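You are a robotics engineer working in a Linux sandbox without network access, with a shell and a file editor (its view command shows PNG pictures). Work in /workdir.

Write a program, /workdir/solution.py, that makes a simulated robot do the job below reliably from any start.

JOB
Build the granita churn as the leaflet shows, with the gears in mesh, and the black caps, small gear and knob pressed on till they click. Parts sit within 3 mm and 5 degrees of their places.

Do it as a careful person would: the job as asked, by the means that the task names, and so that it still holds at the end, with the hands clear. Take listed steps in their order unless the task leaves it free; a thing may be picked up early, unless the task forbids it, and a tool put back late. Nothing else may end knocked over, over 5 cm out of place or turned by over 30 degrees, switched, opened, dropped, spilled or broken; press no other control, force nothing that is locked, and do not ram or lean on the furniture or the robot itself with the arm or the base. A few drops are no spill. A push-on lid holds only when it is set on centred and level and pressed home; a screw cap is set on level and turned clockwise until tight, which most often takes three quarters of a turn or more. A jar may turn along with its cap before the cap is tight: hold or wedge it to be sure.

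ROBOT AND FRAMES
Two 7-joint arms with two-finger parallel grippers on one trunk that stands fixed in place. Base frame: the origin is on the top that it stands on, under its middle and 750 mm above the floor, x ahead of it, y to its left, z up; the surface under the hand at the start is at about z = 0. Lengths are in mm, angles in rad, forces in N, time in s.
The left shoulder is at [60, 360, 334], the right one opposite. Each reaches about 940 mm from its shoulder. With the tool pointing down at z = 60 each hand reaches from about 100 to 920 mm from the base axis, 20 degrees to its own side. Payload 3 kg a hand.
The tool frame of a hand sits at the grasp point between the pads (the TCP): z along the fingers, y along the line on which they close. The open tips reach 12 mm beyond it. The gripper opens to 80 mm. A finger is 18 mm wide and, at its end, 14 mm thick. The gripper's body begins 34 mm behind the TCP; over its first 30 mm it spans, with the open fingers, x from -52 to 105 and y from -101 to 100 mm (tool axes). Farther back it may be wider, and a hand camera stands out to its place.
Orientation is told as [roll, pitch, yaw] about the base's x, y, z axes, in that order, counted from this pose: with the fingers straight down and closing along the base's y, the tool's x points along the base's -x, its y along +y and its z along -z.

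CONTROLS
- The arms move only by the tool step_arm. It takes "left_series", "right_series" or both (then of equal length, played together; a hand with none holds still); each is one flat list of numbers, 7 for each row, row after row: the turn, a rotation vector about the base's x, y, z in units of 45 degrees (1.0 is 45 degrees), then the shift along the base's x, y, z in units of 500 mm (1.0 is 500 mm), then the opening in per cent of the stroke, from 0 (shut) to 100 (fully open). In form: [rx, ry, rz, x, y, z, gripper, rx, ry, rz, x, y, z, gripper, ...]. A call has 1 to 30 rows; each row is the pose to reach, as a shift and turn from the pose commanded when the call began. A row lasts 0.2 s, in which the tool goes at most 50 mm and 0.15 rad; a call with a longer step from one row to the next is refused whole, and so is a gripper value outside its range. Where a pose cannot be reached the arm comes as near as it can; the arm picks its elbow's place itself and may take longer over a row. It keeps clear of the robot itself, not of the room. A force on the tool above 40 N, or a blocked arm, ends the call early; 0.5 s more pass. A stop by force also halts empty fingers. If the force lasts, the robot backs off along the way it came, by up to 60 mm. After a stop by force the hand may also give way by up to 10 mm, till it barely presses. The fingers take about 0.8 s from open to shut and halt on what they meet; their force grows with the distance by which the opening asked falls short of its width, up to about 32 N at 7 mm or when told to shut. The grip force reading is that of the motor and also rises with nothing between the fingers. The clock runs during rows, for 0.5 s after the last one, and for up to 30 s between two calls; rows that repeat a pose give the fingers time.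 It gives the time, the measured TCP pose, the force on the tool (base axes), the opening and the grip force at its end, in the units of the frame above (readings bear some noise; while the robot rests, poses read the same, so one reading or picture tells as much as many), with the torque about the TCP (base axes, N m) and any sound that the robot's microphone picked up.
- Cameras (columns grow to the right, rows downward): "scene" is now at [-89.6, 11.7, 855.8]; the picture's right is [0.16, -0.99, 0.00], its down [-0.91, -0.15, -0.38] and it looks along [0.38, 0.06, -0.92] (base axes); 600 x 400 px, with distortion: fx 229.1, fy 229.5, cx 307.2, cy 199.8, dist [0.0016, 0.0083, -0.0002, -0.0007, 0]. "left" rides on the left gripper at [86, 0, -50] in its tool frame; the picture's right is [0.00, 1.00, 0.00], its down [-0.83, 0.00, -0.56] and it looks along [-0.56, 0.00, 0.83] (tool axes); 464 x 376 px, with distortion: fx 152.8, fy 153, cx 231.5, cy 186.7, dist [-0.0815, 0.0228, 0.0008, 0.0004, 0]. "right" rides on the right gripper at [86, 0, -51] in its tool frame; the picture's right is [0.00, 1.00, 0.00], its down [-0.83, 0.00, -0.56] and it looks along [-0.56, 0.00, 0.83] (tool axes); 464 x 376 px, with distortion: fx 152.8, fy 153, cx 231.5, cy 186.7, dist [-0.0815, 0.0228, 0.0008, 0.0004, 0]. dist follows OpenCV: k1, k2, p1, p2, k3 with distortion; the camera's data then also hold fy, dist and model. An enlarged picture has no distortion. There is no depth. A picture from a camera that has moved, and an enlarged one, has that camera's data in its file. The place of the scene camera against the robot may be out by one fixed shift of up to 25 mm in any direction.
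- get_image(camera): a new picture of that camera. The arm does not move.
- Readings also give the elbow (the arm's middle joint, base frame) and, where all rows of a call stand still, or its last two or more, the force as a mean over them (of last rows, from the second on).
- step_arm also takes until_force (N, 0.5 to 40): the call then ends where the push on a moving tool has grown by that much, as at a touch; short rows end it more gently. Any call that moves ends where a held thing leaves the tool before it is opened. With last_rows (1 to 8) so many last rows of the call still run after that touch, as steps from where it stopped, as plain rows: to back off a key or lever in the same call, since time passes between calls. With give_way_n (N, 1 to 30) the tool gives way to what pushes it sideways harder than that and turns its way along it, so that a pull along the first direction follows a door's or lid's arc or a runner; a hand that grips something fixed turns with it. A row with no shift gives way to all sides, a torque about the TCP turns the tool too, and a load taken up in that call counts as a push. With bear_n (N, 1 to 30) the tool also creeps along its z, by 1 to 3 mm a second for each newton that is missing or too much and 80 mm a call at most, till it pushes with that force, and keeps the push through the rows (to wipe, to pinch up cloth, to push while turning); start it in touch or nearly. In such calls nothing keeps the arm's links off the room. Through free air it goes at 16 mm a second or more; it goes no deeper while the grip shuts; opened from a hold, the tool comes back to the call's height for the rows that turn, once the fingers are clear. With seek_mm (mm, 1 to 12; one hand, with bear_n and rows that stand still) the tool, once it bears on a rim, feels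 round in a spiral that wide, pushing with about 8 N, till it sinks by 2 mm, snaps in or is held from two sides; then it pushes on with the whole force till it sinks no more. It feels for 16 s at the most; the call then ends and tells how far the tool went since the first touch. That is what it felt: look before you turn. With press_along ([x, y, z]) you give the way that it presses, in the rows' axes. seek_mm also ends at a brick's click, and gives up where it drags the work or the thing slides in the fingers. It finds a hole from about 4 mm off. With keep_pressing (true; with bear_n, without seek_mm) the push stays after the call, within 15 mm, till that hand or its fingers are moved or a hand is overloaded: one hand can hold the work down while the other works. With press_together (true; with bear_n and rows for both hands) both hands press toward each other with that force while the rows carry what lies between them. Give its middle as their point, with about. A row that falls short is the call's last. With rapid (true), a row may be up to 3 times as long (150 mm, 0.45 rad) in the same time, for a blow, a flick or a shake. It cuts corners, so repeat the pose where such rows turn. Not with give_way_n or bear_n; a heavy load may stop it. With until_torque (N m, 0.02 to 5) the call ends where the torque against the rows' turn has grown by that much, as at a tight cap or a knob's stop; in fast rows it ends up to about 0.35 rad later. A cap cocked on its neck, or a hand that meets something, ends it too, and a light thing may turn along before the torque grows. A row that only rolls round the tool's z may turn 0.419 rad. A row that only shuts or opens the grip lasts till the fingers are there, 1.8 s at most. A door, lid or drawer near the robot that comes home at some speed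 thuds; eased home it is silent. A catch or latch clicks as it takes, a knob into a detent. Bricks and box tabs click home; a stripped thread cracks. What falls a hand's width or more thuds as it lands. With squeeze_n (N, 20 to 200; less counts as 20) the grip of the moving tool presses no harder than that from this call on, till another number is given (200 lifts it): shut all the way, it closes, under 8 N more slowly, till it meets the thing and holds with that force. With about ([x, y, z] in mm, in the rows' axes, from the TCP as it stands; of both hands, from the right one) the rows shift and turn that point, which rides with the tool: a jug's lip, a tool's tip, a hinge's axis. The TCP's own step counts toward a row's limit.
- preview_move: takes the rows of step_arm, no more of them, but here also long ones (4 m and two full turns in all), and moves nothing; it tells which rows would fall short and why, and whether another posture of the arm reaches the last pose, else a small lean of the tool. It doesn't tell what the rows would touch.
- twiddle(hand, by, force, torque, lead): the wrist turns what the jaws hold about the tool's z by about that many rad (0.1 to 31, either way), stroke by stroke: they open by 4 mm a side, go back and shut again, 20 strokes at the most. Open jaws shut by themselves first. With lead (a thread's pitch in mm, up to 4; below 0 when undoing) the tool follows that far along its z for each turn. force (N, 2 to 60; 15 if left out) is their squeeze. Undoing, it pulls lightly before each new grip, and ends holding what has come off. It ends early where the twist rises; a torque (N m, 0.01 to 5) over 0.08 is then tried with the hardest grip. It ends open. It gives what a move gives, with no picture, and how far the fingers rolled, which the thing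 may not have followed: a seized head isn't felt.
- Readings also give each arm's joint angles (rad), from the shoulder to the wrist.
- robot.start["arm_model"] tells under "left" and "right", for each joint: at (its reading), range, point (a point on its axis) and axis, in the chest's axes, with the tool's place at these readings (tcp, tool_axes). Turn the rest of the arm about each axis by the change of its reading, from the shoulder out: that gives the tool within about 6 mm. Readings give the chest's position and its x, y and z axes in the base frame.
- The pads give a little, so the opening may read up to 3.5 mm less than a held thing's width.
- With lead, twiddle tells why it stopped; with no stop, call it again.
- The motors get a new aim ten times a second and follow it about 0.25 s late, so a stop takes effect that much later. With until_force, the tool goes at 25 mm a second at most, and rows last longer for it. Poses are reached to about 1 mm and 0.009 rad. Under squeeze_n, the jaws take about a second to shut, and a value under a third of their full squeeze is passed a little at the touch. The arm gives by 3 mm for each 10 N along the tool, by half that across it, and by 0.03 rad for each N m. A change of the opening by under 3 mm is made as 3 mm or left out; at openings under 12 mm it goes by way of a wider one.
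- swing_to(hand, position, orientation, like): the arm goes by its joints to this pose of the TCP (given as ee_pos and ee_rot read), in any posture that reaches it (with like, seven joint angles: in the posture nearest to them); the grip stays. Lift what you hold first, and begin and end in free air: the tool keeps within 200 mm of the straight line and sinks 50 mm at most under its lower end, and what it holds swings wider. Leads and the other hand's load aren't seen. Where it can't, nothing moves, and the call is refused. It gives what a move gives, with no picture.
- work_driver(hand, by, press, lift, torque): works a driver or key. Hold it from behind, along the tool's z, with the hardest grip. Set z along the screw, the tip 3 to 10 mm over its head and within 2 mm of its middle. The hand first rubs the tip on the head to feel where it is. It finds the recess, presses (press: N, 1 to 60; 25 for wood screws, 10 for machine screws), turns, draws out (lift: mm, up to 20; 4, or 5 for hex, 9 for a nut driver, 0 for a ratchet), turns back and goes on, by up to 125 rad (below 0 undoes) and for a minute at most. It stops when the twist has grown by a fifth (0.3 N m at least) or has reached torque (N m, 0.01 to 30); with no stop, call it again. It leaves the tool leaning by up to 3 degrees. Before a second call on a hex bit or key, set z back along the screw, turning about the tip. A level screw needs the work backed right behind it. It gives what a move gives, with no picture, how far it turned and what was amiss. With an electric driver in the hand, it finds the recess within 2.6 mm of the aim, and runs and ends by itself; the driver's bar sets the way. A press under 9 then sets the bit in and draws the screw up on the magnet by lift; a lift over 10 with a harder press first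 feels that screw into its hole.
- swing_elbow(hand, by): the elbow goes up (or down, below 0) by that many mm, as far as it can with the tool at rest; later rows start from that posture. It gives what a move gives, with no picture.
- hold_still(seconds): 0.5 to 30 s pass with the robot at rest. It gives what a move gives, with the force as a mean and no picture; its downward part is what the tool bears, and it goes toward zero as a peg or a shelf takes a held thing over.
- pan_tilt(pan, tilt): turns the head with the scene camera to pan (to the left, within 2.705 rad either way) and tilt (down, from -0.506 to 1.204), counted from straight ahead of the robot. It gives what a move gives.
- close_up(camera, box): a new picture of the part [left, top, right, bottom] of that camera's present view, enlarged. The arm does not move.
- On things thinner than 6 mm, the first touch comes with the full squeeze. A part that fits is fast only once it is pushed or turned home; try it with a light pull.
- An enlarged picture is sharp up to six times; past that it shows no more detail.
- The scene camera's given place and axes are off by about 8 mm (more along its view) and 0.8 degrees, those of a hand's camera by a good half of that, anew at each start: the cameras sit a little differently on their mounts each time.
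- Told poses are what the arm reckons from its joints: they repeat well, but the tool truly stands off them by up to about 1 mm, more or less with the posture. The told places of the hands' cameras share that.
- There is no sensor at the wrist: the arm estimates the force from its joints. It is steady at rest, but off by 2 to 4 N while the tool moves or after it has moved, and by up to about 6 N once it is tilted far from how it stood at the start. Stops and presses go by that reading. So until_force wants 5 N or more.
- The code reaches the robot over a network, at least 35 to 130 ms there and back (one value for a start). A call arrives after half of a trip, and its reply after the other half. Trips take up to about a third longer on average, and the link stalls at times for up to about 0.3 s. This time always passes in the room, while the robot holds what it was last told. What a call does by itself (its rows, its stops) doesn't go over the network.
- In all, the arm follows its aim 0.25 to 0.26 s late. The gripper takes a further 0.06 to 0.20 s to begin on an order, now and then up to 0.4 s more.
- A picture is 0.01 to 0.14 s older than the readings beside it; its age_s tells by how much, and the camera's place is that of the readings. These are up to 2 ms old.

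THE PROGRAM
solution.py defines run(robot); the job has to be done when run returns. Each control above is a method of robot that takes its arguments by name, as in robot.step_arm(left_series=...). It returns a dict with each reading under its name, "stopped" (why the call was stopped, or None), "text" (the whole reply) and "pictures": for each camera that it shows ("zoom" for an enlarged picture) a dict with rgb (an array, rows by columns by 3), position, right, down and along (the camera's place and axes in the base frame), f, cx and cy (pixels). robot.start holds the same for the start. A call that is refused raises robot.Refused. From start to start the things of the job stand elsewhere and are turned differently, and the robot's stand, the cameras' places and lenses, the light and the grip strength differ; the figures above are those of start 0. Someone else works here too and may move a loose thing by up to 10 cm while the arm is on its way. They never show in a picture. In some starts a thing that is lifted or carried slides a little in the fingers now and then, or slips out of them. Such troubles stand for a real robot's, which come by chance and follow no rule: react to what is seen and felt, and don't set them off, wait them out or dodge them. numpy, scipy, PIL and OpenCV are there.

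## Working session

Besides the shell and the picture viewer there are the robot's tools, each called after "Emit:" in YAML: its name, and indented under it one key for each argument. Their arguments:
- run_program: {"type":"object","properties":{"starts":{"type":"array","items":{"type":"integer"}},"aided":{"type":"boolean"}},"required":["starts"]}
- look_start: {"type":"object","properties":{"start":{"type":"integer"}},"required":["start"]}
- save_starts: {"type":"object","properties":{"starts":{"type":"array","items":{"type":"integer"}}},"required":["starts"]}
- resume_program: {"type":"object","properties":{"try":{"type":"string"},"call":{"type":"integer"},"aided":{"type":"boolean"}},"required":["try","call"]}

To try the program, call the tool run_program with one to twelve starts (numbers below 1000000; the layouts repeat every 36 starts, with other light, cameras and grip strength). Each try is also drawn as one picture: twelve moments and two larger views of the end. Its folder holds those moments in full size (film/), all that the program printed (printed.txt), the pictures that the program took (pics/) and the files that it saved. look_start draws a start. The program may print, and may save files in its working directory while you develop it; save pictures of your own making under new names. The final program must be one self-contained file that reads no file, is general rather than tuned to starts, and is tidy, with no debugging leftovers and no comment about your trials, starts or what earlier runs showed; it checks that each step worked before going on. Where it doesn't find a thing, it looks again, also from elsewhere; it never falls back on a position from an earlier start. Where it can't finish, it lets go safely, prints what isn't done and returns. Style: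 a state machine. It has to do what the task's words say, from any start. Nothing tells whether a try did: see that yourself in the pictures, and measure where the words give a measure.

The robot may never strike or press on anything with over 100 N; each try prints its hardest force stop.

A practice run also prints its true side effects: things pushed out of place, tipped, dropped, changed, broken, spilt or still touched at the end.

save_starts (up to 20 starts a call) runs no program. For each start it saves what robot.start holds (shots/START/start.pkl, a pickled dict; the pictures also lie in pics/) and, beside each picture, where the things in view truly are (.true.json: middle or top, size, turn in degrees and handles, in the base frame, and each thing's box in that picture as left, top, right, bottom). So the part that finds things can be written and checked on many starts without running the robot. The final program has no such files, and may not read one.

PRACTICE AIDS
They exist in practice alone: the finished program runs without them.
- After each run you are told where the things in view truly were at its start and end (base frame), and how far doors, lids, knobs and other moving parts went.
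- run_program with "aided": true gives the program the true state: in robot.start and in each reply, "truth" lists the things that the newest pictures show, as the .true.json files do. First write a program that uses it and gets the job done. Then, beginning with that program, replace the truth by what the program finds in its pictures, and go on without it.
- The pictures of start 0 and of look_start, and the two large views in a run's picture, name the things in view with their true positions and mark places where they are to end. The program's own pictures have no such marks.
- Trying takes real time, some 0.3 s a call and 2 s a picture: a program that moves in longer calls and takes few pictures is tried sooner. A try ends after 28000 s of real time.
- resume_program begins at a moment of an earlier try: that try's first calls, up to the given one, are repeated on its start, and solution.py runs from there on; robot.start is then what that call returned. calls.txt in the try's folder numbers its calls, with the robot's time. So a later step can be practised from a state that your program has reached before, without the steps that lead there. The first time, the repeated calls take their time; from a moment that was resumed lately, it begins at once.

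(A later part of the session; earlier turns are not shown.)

```bash
cd /workdir && awk '/FORCED DROP cap/{f=1} f' runs/047_start185/log.txt | grep -v "fit \|edges" | cut -c1-250 | head -120; grep -B8 -A12 "was stopped on its way" runs/047_start187/log.txt | cut -c1-260
```

```text
1094.8 FORCED DROP cap
1096.0    step_ l (3, [1.4, -1.8, 30.0], 31)  -> [263.7, -315.6, 135.7] F [-1.0, -0.8, -0.5] gap 31.0  {'heard': 'thud'}
1096.0 STATE recover 8 cap calls 768
1097.3    step_ l (1, [0.0, 0.0, 0.0], 28)  -> [263.8, -315.6, 135.6] F [-1.0, -0.8, -0.4] gap 27.9  
1099.2    step_ l (3, [68.8, 19.0, 9.9], 28)  -> [331.5, -296.7, 145.6] F [-0.5, -0.2, -0.9] gap 27.9  
1099.2 STATE resume 8 cap calls 770
1099.2 STATE seek 8 cap calls 770
1101.3    swing l   -> [590.2, 194.0, 429.6] F [-1.8, -1.5, -1.7] gap 27.9  
1103.6    swing l   -> [259.6, 489.5, 620.0] F [-0.5, 0.3, -0.6] gap 27.9  
1106.1    swing r   -> [283.1, -472.7, 463.3] F [1.1, -1.1, 0.9] gap 79.9  
1108.5    swing r   -> [261.2, -316.4, 299.5] F [1.0, -0.6, 1.6] gap 79.9  
1108.5      NEW locking cap [186.0, -347.0, 10.0] -43.0 88 was [[262, -314, 9], [137, -276, 9]]
1110.8    swing r   -> [342.9, -390.8, 336.6] F [0.5, 0.7, -0.6] gap 79.9  
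1112.9    swing r   -> [342.6, -241.9, 336.5] F [1.1, -0.2, 1.7] gap 79.9  
1112.9      cand cap [(0.82, 0, [139, -275, 0]), (0.82, 1, [188, -346, 50]), (0.77, 0, [186, -347, 0]), (0.7, 2, [187, -346, 0]), (0.64, 1, [140, -274, -85]), (0.55, 2, [140, -275, 0]), (0.28, 1, [275, -542, 59])]
1112.9 STATE inspect 8 cap calls 779
1115.1    swing r   -> [349.3, -198.2, 223.5] F [-1.1, 0.8, -0.5] gap 79.9  
1117.2    swing r   -> [385.3, -444.0, 223.6] F [0.4, 1.6, -0.2] gap 79.9  
1117.2      identify cap 2 0.69 (1, array([ 187.18, -347.35,    0.  ,    0.  ,    0.  ,   48.59]))
1117.2 STATE choose 8 cap calls 783
1117.2      plan cap left cost 5.32 grasp 19 1.5 fetch 4.1 [ 194. -339.   20.    0.  -36. -131.] bring 1.22 [388. -85. 170.   0.  54. -65.] cpu 0.5
1117.2 STATE approach 8 cap calls 783
1120.6    swing r   -> [388.3, -530.6, 410.6] F [0.4, 0.0, -0.5] gap 79.9  
1122.9    swing r   -> [279.9, -560.0, 599.7] F [1.0, 0.0, -1.3] gap 79.9  
1125.9    swing l   -> [590.0, 148.8, 374.8] F [-0.9, 0.1, -0.8] gap 27.9  
1128.1    swing l   -> [263.2, -327.9, 150.2] F [-0.7, 0.0, -0.4] gap 27.9  
1130.7    step_ l (1, [0.0, 0.0, 0.0], 80)  -> [263.2, -328.6, 149.9] F [-0.7, 0.1, -0.8] gap 79.7  
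1130.7      settle [-1.86  0.82 -0.15] at [ 185.33 -348.2    48.44] 0.79
1130.7 STATE grasp 8 cap calls 790
1132.2    step_ l (1, [0.0, 0.0, 0.0], 31)  -> [263.3, -328.6, 149.8] F [-0.7, 0.1, -0.8] gap 31.0  
1137.6    step_ l (4, [-70.7, -11.4, -94.8], 31) {'until_force': 16.0} -> [193.3, -339.9, 55.0] F [0.3, -0.1, 1.0] gap 31.0  
1137.6      settle [-0.31  0.12  0.08] at [ 185.04 -348.35   48.52] 0.66
1139.5    step_ l (6, [-1.0, -0.2, -30.0], 31) {'until_force': 8.0} -> [192.2, -340.2, 25.7] F [-1.1, -0.4, 0.3] gap 31.0  
1140.5    step_ l (2, [0.1, 0.1, -5.7], 31)  -> [191.9, -340.3, 19.2] F [-0.7, 0.6, 0.9] gap 31.0  
1141.6    step_ l (1, [0.0, 0.0, 0.0], 0)  -> [191.8, -340.3, 19.3] F [-0.3, 0.9, 0.3] gap 19.1  
1141.6      NEW pot lid [105.0, -565.0, 9.0] -90.0 0 was []
1141.6 STATE carry 8 cap calls 797
1143.0    step_ l (3, [0.0, 0.0, 35.7], 0)  -> [192.3, -339.3, 55.0] F [-1.0, -0.9, -1.1] gap 19.1  
1144.6    step_ l (5, [71.3, 10.9, 95.0], 0)  -> [263.5, -328.7, 150.0] F [-1.3, -0.5, -1.0] gap 19.1  
1144.6      HELD off locking cap [1.8 1.9 0.7] tilt 89 90
1146.8    swing l   -> [299.3, -249.0, 125.2] F [-1.5, -0.6, -2.0] gap 19.1  
1148.5    swing l   -> [328.2, -160.1, 221.1] F [-0.2, -0.6, -2.2] gap 19.1  
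1149.9    swing l   -> [387.7, -85.0, 229.1] F [-2.0, -0.8, -2.0] gap 19.1  
1149.9 STATE insert 8 cap calls 804
1151.4    step_ l (2, [-0.7, 1.4, -33.0], 0)  -> [387.1, -83.4, 195.8] F [-1.0, -0.7, 0.5] gap 19.1  
1152.4    step_ l (1, [-0.1, -0.2, -11.2], 0)  -> [387.2, -83.0, 184.4] F [-1.2, 0.5, -0.9] gap 19.1  
1153.2    step_ l (1, [-0.2, -0.6, 0.2], 0)  -> [386.3, -84.1, 184.6] F [-0.8, 0.3, -0.8] gap 19.1  
1154.0    step_ l (1, [0.7, 0.5, -0.0], 0)  -> [387.6, -84.0, 184.5] F [-1.2, 0.4, -0.9] gap 19.1  
1154.8    step_ l (1, [-0.6, 0.4, 0.1], 0)  -> [386.6, -83.0, 184.9] F [-0.9, 0.1, -1.4] gap 19.1  
1154.8 STATE lower 8 cap calls 813
1157.0    step_ l (8, [-0.0, -0.0, -12.0], 0) {'until_force': 7.0} -> [386.9, -83.9, 173.3] F [-1.0, -2.2, 1.1] gap 19.1  
1157.8    step_ l (1, [-0.0, -0.0, -2.2], 0) {'until_force': 7.0} -> [386.8, -83.9, 171.3] F [-0.7, -2.8, 0.4] gap 19.1  
1157.8 STATE press 8 cap calls 815
1160.3    step_ l (11, [-0.0, -0.0, -12.6], 0) {'until_force': 16} -> [386.8, -84.4, 168.1] F [-0.9, -3.5, 0.3] gap 19.1 stopped in row 9 (left hand): TOUCH {'heard': 'snap'}
1160.3 STATE release 8 cap calls 816
1161.8    step_ l (1, [0.0, 0.0, 0.0], 28)  -> [386.7, -83.4, 167.9] F [-2.0, -0.3, -0.6] gap 28.1  
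1163.0    step_ l (3, [0.0, 0.0, 24.7], 28)  -> [386.4, -82.8, 192.8] F [-2.0, -0.3, -2.6] gap 28.1  
1164.0    step_ l (2, [1.4, -1.8, 36.0], 28)  -> [388.1, -85.2, 229.1] F [-1.5, -1.2, -1.4] gap 28.1  
1164.0 STATE check 8 cap calls 819
1165.7    step_ l (1, [0.0, 0.0, 0.0], 80)  -> [388.1, -85.2, 228.8] F [-1.6, -1.2, -1.4] gap 79.9  
1167.4    swing l   -> [391.8, -94.2, 233.9] F [-0.7, 0.2, -2.7] gap 79.9  
1169.0    swing l   -> [384.1, -75.4, 259.8] F [-0.7, -0.4, -1.0] gap 79.9  
1169.0      NEW locking cap [383.0, -76.0, 159.0] -6.0 0 was [[262, -314, 9], [137, -276, 9], [186, -347, 10]]
1171.5    swing l   -> [383.7, -75.4, 260.1] F [-0.8, 0.8, -1.3] gap 79.9  
1171.5      local cap [  84.99    0.04  151.01    0.      0.   -135.  ] merit 1 mine [383.1 -76.4 160. ] true [383.0, -76.0, 159.0] yaw -6.0 tilt 0 z [150.0, 168.0]
1171.5 STATE choose 9 cap calls 827
1171.5      plan cap left cost 8.29 grasp 19 3.4 fetch 6.88 [ 141. -271.   19.   -0.   54.   50.] bring 1.41 [443.  79. 169.   0.  54. -60.] cpu 2.9
1171.5 STATE approach 9 cap calls 827
1176.5    swing l   -> [273.0, -169.4, 174.3] F [0.3, 0.3, -1.1] gap 79.9  
1178.2    swing l   -> [188.0, -220.1, 149.3] F [-0.2, 0.0, -0.9] gap 79.9  
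1178.2      settle [-1.8   0.11  0.  ] at [ 136.75 -276.     45.  ] 0.81
1178.2 STATE grasp 9 cap calls 831
1179.6    step_ l (1, [0.0, 0.0, 0.0], 31)  -> [188.4, -220.0, 149.2] F [-0.3, 0.0, -1.2] gap 31.5  
1184.9    step_ l (4, [-48.6, -52.4, -95.0], 31) {'until_force': 16.0} -> [140.2, -270.8, 54.8] F [-0.2, 0.1, 0.6] gap 31.5  
1184.9      settle [ 0.07 -0.13  0.  ] at [ 136.89 -276.04   45.  ] 0.9
1186.0    step_ l (6, [-0.3, -1.6, -30.6], 31) {'until_force': 8.0} -> [140.7, -271.5, 50.8] F [0.1, -0.3, 0.6] gap 31.5  {'left hand out of reach, approached as far as the arm can': "row 2 (row 2: the arm would meet the robot's body; short by 6.0 mm
1186.0 TROUBLE the left arm fell short of its pose
1186.0 STATE recover 9 cap calls 835
1187.2    step_ l (1, [0.0, 0.0, 0.0], 28)  -> [140.7, -271.5, 50.7] F [-0.2, 0.0, 0.3] gap 28.4  
1188.0    step_ l (1, [0.0, 0.0, 3.5], 28)  -> [140.8, -271.3, 53.9] F [-0.6, -0.3, -1.2] gap 28.4  
1189.6    step_ l (5, [47.6, 51.7, 95.3], 28)  -> [187.8, -219.1, 149.1] F [-1.6, -0.2, -1.2] gap 28.4  
1189.6 STATE resume 9 cap calls 838
1189.6 STATE choose 9 cap calls 838
1189.6 STATE make_room 9 cap calls 838
1189.6 STATE tug 9 cap calls 838
1206.4    swing l   -> [501.7, 70.6, 393.0] F [-0.6, -0.1, -0.7] gap 28.4  
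1209.1    swing l   -> [259.8, 489.7, 620.3] F [-0.2, 0.4, -0.2] gap 28.4  
1211.2    swing r   -> [387.6, -334.1, 345.9] F [-2.6, -0.7, 1.3] gap 79.9  
1213.2    swing r   -> [188.5, -218.3, 148.8] F [0.8, -0.9, 0.8] gap 79.9  
1214.5    step_ r (1, [0.0, 0.0, 0.0], 31)  -> [188.4, -218.4, 148.5] F [0.6, -0.8, 0.9] gap 31.0  
1214.5      settle [1.62 0.68 0.  ] at [ 137.56 -274.41   45.  ] 0.82
1219.8    step_ r (4, [-46.2, -50.5, -94.3], 31) {'until_force': 16.0} -> [142.5, -269.5, 54.8] F [1.2, -0.3, 1.9] gap 31.0  
1221.6    step_ r (6, [-0.3, 0.6, -30.6], 31) {'until_force': 8.0} -> [142.2, -268.3, 23.9] F [-2.4, -1.4, 0.9] gap 31.0  
1222.6    step_ r (2, [-0.0, -0.6, -4.7], 31)  -> [142.4, -269.5, 19.2] F [-1.2, -1.0, 1.0] gap 31.0  
1223.8    step_ r (1, [0.0, 0.0, 0.0], 0)  -> [142.4, -269.5, 19.2] F [-1.1, -0.9, 1.1] gap 18.7  
1227.3    step_ r (15, [21.0, 36.4, 1.0], 0) {'until_force': 34} -> [162.9, -232.9, 19.9] F [-2.7, -2.7, -0.4] gap 18.7  
1228.3    step_ r (1, [0.0, 0.0, 0.0], 28)  -> [163.0, -233.1, 20.9] F [-2.1, -2.1, -0.5] gap 27.7  
1229.5    step_ r (3, [0.0, 0.0, 33.3], 28)  -> [162.7, -232.6, 53.5] F [-0.3, -0.3, -2.3] gap 27.7  
1231.1    step_ r (5, [44.1, 52.7, 95.7], 28)  -> [207.7, -180.2, 149.4] F [-0.2, -1.1, -0.2] gap 27.7  
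1231.1 STATE resume 9 cap calls 853
1231.1 STATE choose 9 cap calls 853
1231.1      plan cap left cost 4.12 grasp 19 1.2 fetch 2.04 [ 159. -237.   16.    0.  -23. -120.] bring 1.79 [440.  84. 166.  -0. -23. -35.] cpu 0.9
1231.1 STATE approach 9 cap calls 853
1234.2    swing r   -> [404.2, -326.8, 355.8] F [-1.1, -1.5, 1.2] gap 27.7  
1236.2    swing r   -> [279.5, -559.5, 600.4] F [0.4, -0.8, 0.6] gap 27.7  
1238.2    swing l   -> [505.8, 136.2, 403.0] F [0.3, 0.0, -0.5] gap 28.4  
1240.1    swing l   -> [202.3, -182.6, 146.3] F [-0.3, 0.1, -0.4] gap 28.4  
1241.4    step_ l (1, [0.0, 0.0, 0.0], 80)  -> [203.1, -182.8, 146.5] F [-0.8, 0.3, -0.3] gap 79.9  
1241.4      NEW locking cap [158.0, -240.0, 9.0] -134.0 0 was [[262, -314, 9], [137, -276, 9], [186, -347, 10], [383, -76, 159]]
1241.4      settle [2.54 0.66 0.  ] at [ 157.57 -240.94 -120.  ] 0.72
1241.4 STATE grasp 9 cap calls 860
1242.7    step_ l (1, [0.0, 0.0, 0.0], 31)  -> [203.1, -182.8, 146.4] F [-0.8, 0.2, -0.3] gap 31.3  
1248.0    step_ l (4, [-44.8, -56.9, -94.9], 31) {'until_force': 16.0} -> [158.3, -239.4, 51.3] F [-0.9, -0.3, 0.7] gap 31.3  
1248.0      NEW locking cap [108.0, -264.0, 9.0] -134.0 0 was [[137, -276, 9], [186, -347, 10], [383, -76, 159], [158, -240, 9]]
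1248.0      settle [-2.05 -0.81  0.  ] at [ 157.89 -238.76 -120.  ] 0.0
1248.0 TROUBLE the cap is not where it was
1248.0 STATE recover 9 cap calls 863
1249.4    step_ l (1, [0.0, 0.0, 0.0], 28)  -> [158.0, -239.5, 51.5] F [-1.5, 0.2, 0.6] gap 28.3  
1251.0    step_ l (5, [45.0, 56.7, 95.0], 28)  -> [203.6, -182.5, 146.7] F [-0.8, -0.1, -0.7] gap 28.3  
1251.0 STATE resume 9 cap calls 865
 619.6 STATE choose 5 paddle calls 428
 619.6      plan paddle right cost 4.79 grasp 10 0.0 fetch 4.43 [ 195. -584.   29.    0.   45. -180.] bring 0.36 [ 321.    1.  122.    0.  -45. -135.] cpu 0.9
 619.6 STATE approach 5 paddle calls 428
 624.3    swing r   -> [273.0, -578.9, 164.3] F [-1.5, -0.8, 0.1] gap 80.0  
 626.5    swing r   -> [303.1, -613.4, 114.4] F [-0.2, 0.1, -0.2] gap 80.0  
 626.5    REFUSED swing_to it found no way there; nothing moved [ 424. -513.  145.] [-2.13  0.2   1.38  2.9  -0.87 -0.2  -0.57]
 633.5    step_ r (30, [59.6, 33.8, -5.9], 80)  -> [363.1, -579.9, 108.6] F [-0.8, -0.6, -1.4] gap 80.0  
 638.6    step_ r (30, [57.7, 62.1, 32.9], 80)  -> [403.8, -539.4, 125.8] F [0.2, -2.3, -2.2] gap 80.0 stopped in row 22 (right hand): the arm was blocked (arm near the robot's body) {'stops so far': 1}
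 638.6 TROUBLE the right arm was stopped on its way
 638.6 STATE recover 5 paddle calls 434
 640.0    step_ r (1, [0.0, 0.0, 0.0], 19)  -> [403.8, -539.4, 125.7] F [0.3, -2.3, -2.2] gap 19.0  {'stops so far': 1}
 640.0 STATE resume 5 paddle calls 435
 640.0 STATE choose 5 paddle calls 435
 640.0      plan paddle right cost 4.79 grasp 10 0.0 fetch 4.43 [ 195. -584.   29.    0.   45. -180.] bring 0.36 [ 321.    1.  122.    0.  -45. -135.] cpu 1.0
 640.0 STATE approach 5 paddle calls 435
 643.5    swing r   -> [350.1, -581.4, 144.3] F [0.4, 0.0, -1.2] gap 19.0  {'stops so far': 1}
 646.0    swing r   -> [265.2, -593.4, 158.6] F [1.1, -1.0, -3.1] gap 19.0  {'stops so far': 1}
 647.5    step_ r (1, [0.0, 0.0, 0.0], 80)  -> [265.3, -593.4, 158.4] F [1.1, -1.1, -3.2] gap 80.0  {'stops so far': 1}
 647.5      settle [-0.91  0.16  0.13] at [ 244.35 -584.2  -179.44] 0.88
 647.5 STATE grasp 5 paddle calls 440
 649.2    step_ r (1, [0.0, 0.0, 0.0], 22)  -> [265.3, -593.4, 158.4] F [1.0, -0.9, -3.1] gap 21.8  {'stops so far': 1}
```

```bash
cd /workdir && wc -l src/*.py && cat dev/drops.txt && cat dev/mode.txt && cat /tmp/pf1.txt 2>/dev/null | tail -30; ps aux | grep python | head
```

```text
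   102 src/a_geom.py
   149 src/b_shape.py
   192 src/c_parts.py
   290 src/d_fit.py
   213 src/e_arm.py
   198 src/f_hand.py
   279 src/g_kit.py
   190 src/h_survey.py
   842 src/i_churn.py
  2455 total
chiller pack,chiller pack,can,paddle,lid,cap,small gear,large gear
full
0 2s 
   FELL pack r2 [128 270  38] | TRIM pack 0s | TRIM pack 0s | TRIM pack 0s
/workdir/dev/plan.py:8: UserWarning: Gimbal lock detected. Setting third angle to zero since it is not possible to uniquely determine all angles.
  try: r=c.choose()
1 63s 
   FELL pack r1 [  48  135 -153] | p>b1 r c9.7 g6.1 w66 l11/11 12s | p>b0 r c3.4 g0.8 w66 l36/54 1s | 
   FELL can r1 [440 198   4] | TUG can [-42.   0.] by can r g45.0 c2.6 2s | can>b0 l c4.6 g0.3 w4 l36/54 2s | can l c4.1 g2.5 w4 l0/0 2s | 
   FELL paddle r1 [ 413 -234 -167] | paddle>b0 r c9.1 g6.2 w10 l0/90 1s | bridge>b0 l c8.7 g6.8 w8 l34/34 5s | 
   FELL cap r2 [ 229 -329  168] | cap>b1 r c4.5 g0.3 w19 l54/36 8s | cap r c3.1 g0.0 w19 l45/45 1s | 
   FELL small gear r2 [ 163 -204 -140] | small gea>b1 l c5.0 g0.3 w26 l54/36 9s | small gea l c3.2 g0.0 w16 l45/45 1s | knob>b0 r c9.1 g5.5 w18 l0/0 4s | knob r c4.4 g0.4 w18 l37/51 2s
2 84s p r c4.1 g0.7 w66 l11/11 2s | 
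   FELL pack r1 [ 491  123 -164] | p>b1 r c8.2 g6.2 w66 l0/0 32s NOROUTE2 | p>b1 r c8.6 g5.5 w66 l0/0 7s | p>b0 r c6.5 g0.0 w66 l45/45 6s | 
   FELL can r1 [327 165 173] | can>b0 r c2.6 g0.3 w4 l36/54 2s | can r c4.1 g2.5 w4 l0/0 2s | 
   FELL paddle r1 [ 349 -361 -153] | paddle>b0 r c9.9 g7.4 w55 l23/67 5s | 
   FELL cap r1 [ 272 -128  104] | TUG stand [ 36. -21.] by pack l g0.7 c1.9 5s | cap r c3.6 g0.0 w19 l45/45 1s | 
   FELL small gear r1 [ 224 -581 -133] | small gea>b1 r c8.4 g6.0 w22 l11/11 4s | small gea r c1.1 g0.3 w16 l36/54 0s | knob>b0 r c9.9 g6.5 w18 l23/23 3s | knob r c1.8 g0.4 w18 l37/51 0s
agent    10072  0.0  0.0   7696  3228 ?        S    06:57   0:00 timeout 1500 python3 planfall.py 2 0 1 2 3 4 5 6 7 8 9 10 11 12 13 14 15
agent    10309  0.0  0.0   4320  2632 ?        S    07:14   0:00 grep python
```

```bash
cd /workdir && cat src/i_churn.py | sed -n 1,420p
```

```text
# ---------------------------------------------------------------- the state machine

STATIONS = {'right': [(240, -880), (420, -770), (240, -660), (420, -550), (240, -440), (420, -330), (240, -220),
                      (420, -110), (190, -50)],
            'left': [(190, 130), (420, 110), (270, 250), (420, 330), (240, 440)]}
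SURVEY_HEIGHT, BELOW_FINGERS = 400.0, (100, 0, 364, 214)
ROUND_THE_STAND = ((-1.6, 290, 10, 0), (-0.6, 330, 130, 0.3), (0.3, 300, -110, -0.4), (1.3, 290, 10, 0),
                   (2.6, 290, 10, 0), (0, 340, -250, -0.6), (0, 400, 0, 0), (0.4, 420, -330, -0.6))
PARKED = {'right': tool_at(280, -560, 600), 'left': tool_at(260, 490, 620)}
LIKELY, FOUND = 0.28, 0.45  # merits
MOST_SETBACKS, MOST_STATES = 20, 150  # for one part
IN_HAND = (1.5, 0.5, 1.5, 0.02, 0.04, 0.01)
TOUCH, BUMP = 7.0, 16.0  # forces

Plan = collections.namedtuple('Plan', 'cost part hand grasp part_pose fetch bring target')


class Churn:
    """Each state is a method that does its share of the job and returns the next state."""

    def __init__(self, robot):
        self.robot = robot
        self.hands = [Hand(robot, name) for name in ('right', 'left')]
        self.trunk = Trunk([hand.arm.shoulder for hand in self.hands])
        unexplored = BENCH[::8, ::8].reshape(-1, 2)
        self.clutter = as_balls(np.c_[unexplored, np.where(unexplored[:, 0] > 400, 250, 150)], 12.0)
        self.walls = np.array([740.0, 700.0])
        bare = Room(self.clutter, self.walls, self.trunk, MAST_BALLS)
        self.parks = {hand.name: bare.best_posture(hand.arm, [PARKED[hand.name]])[1] for hand in self.hands}
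        self.close_views, self.wide_views = [], []
        self.stand, self.parts, self.built = None, [], []
        self.plan = None  # for the part that is being dealt with
        self.aim = np.eye(4)  # that part's planned turn on its seat
        self.bias, self.clarity = np.eye(4), 1.0  # how that part showed in the fingers when it was taken
        self.clicks = 0  # how many the hand had heard before that part
        self.retreat = None  # the height and the pose by which the hand gets back into free air
        self.traces, self.clues = [], []  # where a missing part was last, and those of these places not yet searched
        self.leads, self.decoys = [], []  # where something like it was seen, and where that proved to be something else
        self.setbacks, self.barred, self.trouble, self.failed = 0, [], None, None

    def run(self):
        state, states_spent = self.rise, collections.Counter()
        while state:
            states_spent[len(self.built)] += 1
            if self.setbacks >= MOST_SETBACKS or states_spent[len(self.built)] > MOST_STATES:
                return self.give_up()
            try:
                state = state()
            except (Trouble, self.robot.Refused) as trouble:
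                print(f'{state.__name__}: {trouble}')
                self.setbacks, self.trouble, self.failed = self.setbacks + 1, trouble, state
                state = self.recover

    @property
    def step(self):
        return STEPS[len(self.built)]

    @property
    def part(self):
        return self.plan.part

    @property
    def hand(self):
        return self.plan.hand

    # ------------------------------------------------------------ helpers: moving about

    def other(self, hand):
        return self.hands[hand is self.hands[0]]

    def room(self, hand, without=None, parked=True):
        """What a hand must keep clear of, with the other arm parked or where it is."""
        other = self.other(hand)
        things = [as_balls(part.skin, 0.0) for part in self.parts if part is not without
                  and part.holder not in self.hands and not (without and part.holder is without)]
        links = np.vstack([other.arm.column,
                           other.arm.balls(self.parks[other.name] if parked else other.joints, other.load)])
        return Room(np.vstack([self.clutter] + things), self.walls, self.trunk,
                    np.vstack([MAST_BALLS, links + (0, 0, 0, 18), (*other.arm.shoulder, Trunk.SHOULDER_FENCE)]))

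    def park(self, hand):
        if norm(origin(hand.pose) - origin(PARKED[hand.name])) > 20:
            hand.travel(self.parks[hand.name], self.room(hand, parked=False))

    def go(self, hand, posture):
        """Takes a hand to a posture, once the other arm is out of the way."""
        self.park(self.other(hand))
        hand.travel(posture, self.room(hand))

    def go_to(self, way):
        """Takes the hand to the top of a way, and asks the robot whether it would follow it down."""
        try:
            self.go(self.hand, way.posture)
            if not self.hand.can_follow(way.poses[1:]):
                raise NoWay(f'the {self.hand.name} arm cannot reach down as planned')
        except NoWay:
            self.barred.append((self.hand.name, way.poses[-1]))
            raise
        self.retreat = way.poses[1][2, 3], way.poses[0]

    def back_off(self):
        """Takes the hand straight up, and from there as far back to where it came down from as the arm will go."""
        if self.retreat:
            (height, hover), hand = self.retreat, self.hand
            with contextlib.suppress(FellShort):
                if hand.pose[2, 3] < height - 2:
                    hand.move(raised(hand.pose, height - hand.pose[2, 3]), pace=12)
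            with contextlib.suppress(FellShort):
                if hand.pose[2, 3] < hover[2, 3] - 5:
                    hand.move(hover, pace=25)
            self.retreat = None

    def let_go(self):
        self.hand.unload()
        self.hand.grip(self.plan.grasp.width + RELEASE)
        if self.plan.grasp.entry and self.retreat:
            self.hand.slide(-self.hand.pose[:3, 2] * self.plan.grasp.entry, pace=10)
        self.back_off()

    def visit(self, hand, poses, count):
        """Takes the hand to as many of the poses as it can reach, up to `count`; yields at each."""
        room = self.room(hand)
        for pose in poses:
            found = count and room.around_hand(pose, hand.gap) > 15 and room.best_posture(hand.arm, [pose], 3.0)
            if found and room.around_arm(hand.arm, found[1], hand.load) > 10:
                try:
                    self.go(hand, found[1])
                except NoWay:
                    continue
                count -= 1
                yield pose

    def circle_over(self, hand, point, height, count):
        """Visits poses from which the hand's camera looks down on a point from several sides."""
        heading = yaw_of(hand.pose @ POINTING_DOWN)
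        poses = [standing(*point[:2], height + back / 3, heading + turned) @ tool_at(-back, 0, 0)
                 for back in (0, 110, 220) for turned in (0, 1.2, -1.2, 2.4, -2.4)]
        return self.visit(hand, poses, count)

    def tour(self, hand, variant):
        """Visits the stations over the hand's side of the bench; each `variant` has other points of view."""
        heading, aside = 0.5 * np.sin(2.0 * variant), 50 * np.sin(1.3 * variant)
        stations = [tool_at(x, y + aside, SURVEY_HEIGHT, heading) for x, y in STATIONS[hand.name]]
        return self.visit(hand, stations, len(stations))

    # ------------------------------------------------------------ helpers: looking

    def screened(self, views, part):
        """The views, with the hand and all the other parts as what may hide `part`."""
        for view in views:
            view.blockers[1:] = [(other.shape, other.pose) for other in self.parts if other is not part
                                 and norm(origin(other.pose) - origin(part.pose)) < 250]
        return views

    def look(self, hand, part, margin):
        return self.screened([hand.look_at(part.skin[::20], margin)], part)[0]

    def views_over(self, points, margin, height):
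        """Pictures of some points from several sides, by the nearer hand if it can get there."""
        middle, hands = np.atleast_2d(points).mean(0), [hand for hand in self.hands if hand.aimed]
        busy = self.plan and self.hand
        for hand in sorted(hands, key=lambda each: norm(each.arm.shoulder - middle) - 300 * (each is busy)):
            if hand.opening < Hand.STROKE and not hand.held_gap:
                hand.grip(Hand.STROKE)
            if views := [hand.look_at(points, margin) for _ in self.circle_over(hand, middle, height, 3)]:
                return views
        return []

    def views_round_stand(self, hand):
        x, y, _ = origin(self.stand.pose)
        ahead = np.arctan2(y - hand.arm.shoulder[1], x - hand.arm.shoulder[0])
        poses = [standing(x, y, z, ahead + hand.arm.side * heading) @ tool_at(forward, 0, 0, 0, lean)
                 for heading, z, forward, lean in ROUND_THE_STAND]
        return [self.look(hand, self.stand, 15) for _ in self.visit(hand, poses, 5)]

    def is_new(self, part):
        return not any(overlap(each, part) for each in self.parts)

    def was_there(self, find):
        """A find's merit in the pictures of the survey."""
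        return settle(find.rest, find.spot, self.close_views, 3, False)[1]

    def doubt(self, find):
        """What to take off a find's merit for being far from the missing part's traces, or there from the start."""
        if not self.is_new(find):
            return 1.0
        away = min((norm(origin(find.spot) - trace) for trace in self.traces), default=100)
        return 0.3 * self.was_there(find) + away / 5000 if away > 40 else 0.0

    def sight_loose(self, span, least, turned):
        """Takes a close look at the part on the bench and updates its pose; its merit must be above `least`."""
        part = self.part
        spot, mark = settle(part.rest, part.spot, [self.look(self.hand, part, span + 6)], span, turned)
        if mark < least:
            raise Lost(f'the {part.kind.name} is not where it was')
        part.lay(part.rest, spot)

    def sight_stand(self, views):
        """Updates the stand's pose, and so those of the parts in it; tells whether the views show enough for that."""
        stand, views = self.stand, self.screened(views, self.stand)
        if edge_count(stand.shape, stand.pose, views) < 70:
            return False
        for span in (3, 10, 30):
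            pose = stand.pose if span == 3 else search(stand.shape, stand.pose, views, (span, span, 0, 0, 0, span / 120))
            pose, support = fit(stand.shape, pose, views, (span, span, 0.3, 0, 0, span / 120))
            if support > 0.62:
                stand.local = pose
                return True
        raise StandMoved('the stand is not where it was')

    def sight_seat(self):
        """Updates the seat's pose by the stand and, where the hand hides that, by the part that bears the seat.

        The large gear is always looked at, as it may have been turned.
        """
        base, stand_seen = self.base(), self.sight_stand([self.look(self.hand, self.stand, 10)])
        free = base.kind is LARGE_GEAR
        if base is self.stand or stand_seen and not free:
            return
        views = [self.look(self.hand, base, 8)]
        if edge_count(base.shape, base.pose, views) > 70:
            starts = base.pose, search(base.shape, base.pose, views, (2.5, 2.5, 2, 0, 0, free * PI / 24))
            pose, support = best_fit(base.shape, starts, views, (1.5, 1.5, 1.5, 0, 0, 0.04))
            if support < 0.35:
                raise StandMoved(f'the {base.kind.name} is not where it was')
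            base.attach(self.stand, crank_turned(pose, views) if free else pose)

    def fit_load(self, view, local):
        """The pose of the held part in the tool's frame, as the view shows it near `local`, and its support."""
        tool, support = fit(self.part.shape.moved(local), view.tool, [view], IN_HAND, (8, 5, 3, 2, 2))
        return inverse(view.tool) @ tool @ local, support

    def sight_load(self):
        """Follows the held part, which may have slid or swung in the fingers."""
        view, last = self.look(self.hand, self.part, 14), self.part.local @ inverse(self.bias)
        seen, support = self.fit_load(view, last)
        if support < self.clarity - 0.04:
            found = search(self.part.shape.moved(last), view.tool, [view], (8, 0, 10, 0, 0.25, 0))
            starts = [inverse(view.tool) @ found] + [shift(*-view.tool[2, :3] * slide) for slide in (3, 6, 9, 12)]
            other = max((self.fit_load(view, start @ last) for start in starts), key=lambda each: each[1])
            if other[1] > support + 0.06:
                seen, support = other
        if support > 0.4 * self.clarity:
            self.part.local = seen @ self.bias

    def sight_built(self):
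        """Looks at the part on its seat from two sides and updates its pose; tells whether it is there."""
        part, hand, views, closer = self.part, self.hand, [], []
        for _ in self.circle_over(hand, origin(part.pose), 260, 2):
            views.append(self.look(hand, self.stand, 10))
            closer.append(self.look(hand, part, 14))
        self.sight_stand(views)
        closer, twist = self.screened(closer, part), 0.05 * bool(part.kind.period)
        starts = [part.pose, search(part.shape, part.pose, closer, (3, 3, 3, 0, 0, twist))]
        pose, support = best_fit(part.shape, starts, closer, (2, 2, 3, 0, 0, twist))
        if support < 0.55:
            higher = search(part.shape, raised(part.pose, 8), closer, (4, 4, 8, 0, 0, 2 * twist))
            pose, support = best_fit(part.shape, (pose, higher), closer, (2, 2, 3, 0.05, 0.05, twist))
        part.attach(self.stand, pose)
        return support > 0.75 or merit(part.shape, pose, closer) > 0.2

    # ------------------------------------------------------------ helpers: planning

    def base(self):
        return next((part for part in self.built if part.kind is self.step.base), self.stand)

    def seat(self):
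        """The pose that the present step's part is to have."""
        step, stand = self.step, self.stand.pose
        x, y, _ = carry(inverse(stand) @ self.base().pose, (*step.at, 0))
        return stand @ standing(x, y, step.z, step.yaw)

    def height(self):
        """How far the part is above its seat."""
        return self.part.pose[2, 3] - self.seat()[2, 3]

    def seats(self, part):
        """The (cost, pose) pairs in which a part may sit on its seat."""
        seat = self.seat()
        if part.kind is not LARGE_GEAR:
            return [(0.0, seat @ turn(Z * yaw)) for yaw in spins(part.kind.period)]
        small = self.built[-1].pose
        across = np.arctan2(*(origin(seat) - origin(small))[1::-1])
        meshing = across - CRANK_TO_TOOTH - (yaw_of(small) + PI / 12 - across) / 2
        first = wrap(meshing - yaw_of(seat), PI / 12)
        return [(EASY if yaw else 0.0, seat @ turn(Z * (first + yaw))) for yaw in spins(PI / 12)]

    def free_spots(self, part, rest, room):
        """Yields spots on the bench, with much room around them, on which a part may be put down in a rest."""
        grid = np.array([(x, y, 20) for x in range(240, 520, 20) for y in range(-440, 320, 20)], float)
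        yaws = np.arange(0, rest.period - 0.01, PI / 6) if rest.alike > 1 else [0.0]
        footprint = thinned(rest.shape.skin * (1, 1, 0), 25)
        space = np.array([room.around_points(grid[:, None] + carry(turn(Z * yaw), footprint)).min(1) for yaw in yaws])
        worth = np.minimum(space, 90) - norm(grid[:, :2] - (330, origin(self.stand.pose)[1])) / 15
        worth[:, norm(grid[:, :2] - origin(part.pose)[:2]) < 30] -= 50
        worth[space < 20] = -np.inf
        while np.isfinite(worth.max()):
            row, cell = np.unravel_index(worth.argmax(), worth.shape)
            yield standing(*grid[cell, :2], 0, yaws[row])
            worth[row, norm(grid - grid[cell]) < 70] = -np.inf

    def holds(self, part, room):
        """The tool poses, in the part's frame, by which it is held or for which there is room."""
        if part.holder:
            return [inverse(part.local)]
        spots = [part.spot @ turn(Z * yaw) for yaw in spins(part.rest.period)]
        fitting = (grasp for grasp in part.rest.grasps if grasp.cost < HARD
                   and any(room.around_hand(spot @ grasp.pose, opening_for(grasp)) > 1.5 for spot in spots))
        return [hold_of(part.rest, grasp) for grasp in itertools.islice(fitting, 12)]

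    def stopovers(self, part, bound=EASY - 0.5, rest=None):
        """The (cost, pose) pairs in which a part may be put down so that it can then be built in within `bound`.

        In any `rest` but the first it is enough that a hand can then take the part.
        """
        rest, kept, targets = rest or part.kind.rests[0], (part.rest, part.holder, part.local), []
        room = self.room(self.hands[0], without=part)
        holds = self.holds(part, room)
        poses = [turn(Z * yaw) @ rest.pose for yaw in spins(rest.period if rest.alike > 1 else 0)]
        spots = (spot for spot in itertools.islice(self.free_spots(part, rest, room), 250)
                 if any(room.around_hand(spot @ pose @ hold, 40) > 4 for pose in poses for hold in holds))
        for spot in list(itertools.islice(spots, 40 if rest.alike > 1 else 4)):
            part.lay(rest, spot)
            onward = self.best_plan(part, self.seats(part) if rest is part.kind.rests[0] else None, bound)
            if onward:
                targets += [(onward.cost / 3, spot @ pose) for pose in poses]
            if len(targets) > max(5, len(poses)):
                break
        part.rest, part.holder, part.local = kept
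        return targets

    def turnovers(self, part, index=1):
        """The same for a fallen part and one of its kind's later rests, as long as that is no step back."""
        rests = part.kind.rests
        return self.stopovers(part, rest=rests[index]) if index <= rests.index(part.rest) else []

    def allowed(self, hand, ends):
        """The (cost, tool pose) pairs, with no end of cost for those at which this hand has failed."""
        barred = [pose for name, pose in self.barred if name == hand.name]
        return [(np.inf if any(norm(origin(end) - origin(pose)) < 6 and norm(rotvec_between(end, pose)) < 0.12
                               for pose in barred) else cost, end) for cost, end in ends]

    def heights(self, targets):
        """How far over these targets (cost, pose) the way down is plumb, and where it begins: above the posts."""
        if on_bench(self.step.kind, targets[0][1]):
            return (NEAR,), 130
        return (self.step.lead + 14,), max(self.step.lead + 45, 205 - targets[0][1][2, 3])

    def best_plan(self, part, targets, bound):
        """The cheapest way to take a part to one of the `targets` (cost, pose) or, with None, just to take it.

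        With a `bound` over HARD the part is to be tugged, so it needs no room to be lifted.
        """
        rooms = {hand: self.room(hand, without=part) for hand in self.hands if hand.aimed}
        room, best, lifted = next(iter(rooms.values())), None, bound <= HARD
        poses = [part.spot @ turn(Z * yaw) @ part.rest.pose for yaw in spins(part.rest.period)]
        for grasp in part.rest.grasps:
            if grasp.cost + 0.3 >= bound:
                break
            gap, hold = opening_for(grasp), hold_of(part.rest, grasp)
            picks = priced(room, [(grasp.cost, pose) for pose in poses], inverse(part.rest.pose) @ grasp.pose, gap)
            if min(cost for cost, _ in picks) >= bound:
                continue
            places = priced(room, targets or [], hold, grasp.width + RELEASE)
            load = carry(inverse(hold), part.shape.skin[::8]) if lifted else NO_LOAD
            for hand in rooms:
                change = 0.3 if self.plan and hand is not self.hand else 0.0
                left = bound - change - min((cost for cost, _ in places), default=0.0)
                fetch = best_way(rooms[hand], hand.arm, self.allowed(hand, picks), gap, load, left)
                if fetch and not targets:
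                    bound = change + fetch.cost
                    best = Plan(bound, part, hand, grasp, poses[fetch.end], fetch, None, None)
                elif fetch and (bring := best_way(rooms[hand], hand.arm, self.allowed(hand, places), gap, load,
                                                  bound - change - fetch.cost, *self.heights(targets))):
                    bound = change + fetch.cost + bring.cost
                    best = Plan(bound, part, hand, grasp, poses[fetch.end], fetch, bring, targets[bring.end][1])
        return best

    def tug_holds(self, part, count):
        """Up to `count` different plans for taking hold of a part that is to be tugged."""
        kept, plans = self.barred, []
        while len(plans) < count and (plan := self.best_plan(part, None, 3 * HARD)):
            plans.append(plan)
            self.barred = self.barred + [(hand.name, plan.fetch.poses[-1]) for hand in self.hands]
        self.barred = kept
        return plans

    def best_tug(self, thing, plans, way):
        """The first of the `plans` that will slide a thing along `way`, priced by how well the next part can then be taken."""
        body = np.vstack([part.skin[::4] for part in self.parts if thing in (part, part.holder)])
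        rooms, kept = {hand: self.room(hand, without=thing) for hand in self.hands}, thing.local
        for plan in plans:
            start, end, hand = plan.fetch.poses[2], shift(*way) @ plan.fetch.poses[2], plan.hand
            if (passable(rooms[hand], start, end, plan.grasp.width, carry(inverse(start), body))
                    and rooms[hand].best_posture(hand.arm, [start, end])):
                thing.local = shift(*way) @ kept
                away = best_way(self.room(hand, without=plan.part), hand.arm, [(0.0, end)], plan.grasp.width + RELEASE,
                                NO_LOAD, HARD)
                takes = [take.cost for part in self.loose() if away and (take := self.best_plan(part, None, HARD))]
                thing.local = kept
                if away:
                    return takes and plan._replace(cost=min(takes), bring=away)

    def cheapest(self, parts, offer, bound):
        """The best plan for taking any of the parts to one of the targets on `offer` for it."""
        best = None
        for part in parts:
            targets = offer(part)
            best = targets and self.best_plan(part, targets, best.cost if best else bound) or best
        return best

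    def loose(self):
        """The parts on the bench that would do for the present step."""
        return [part for part in self.parts if part.kind is self.step.kind and part.holder is None]

    def mislay(self, *poses):
        """Forgets where the part is; it will be looked for near these poses first."""
        self.traces = [origin(pose) * (1, 1, 0) for pose in poses]
```

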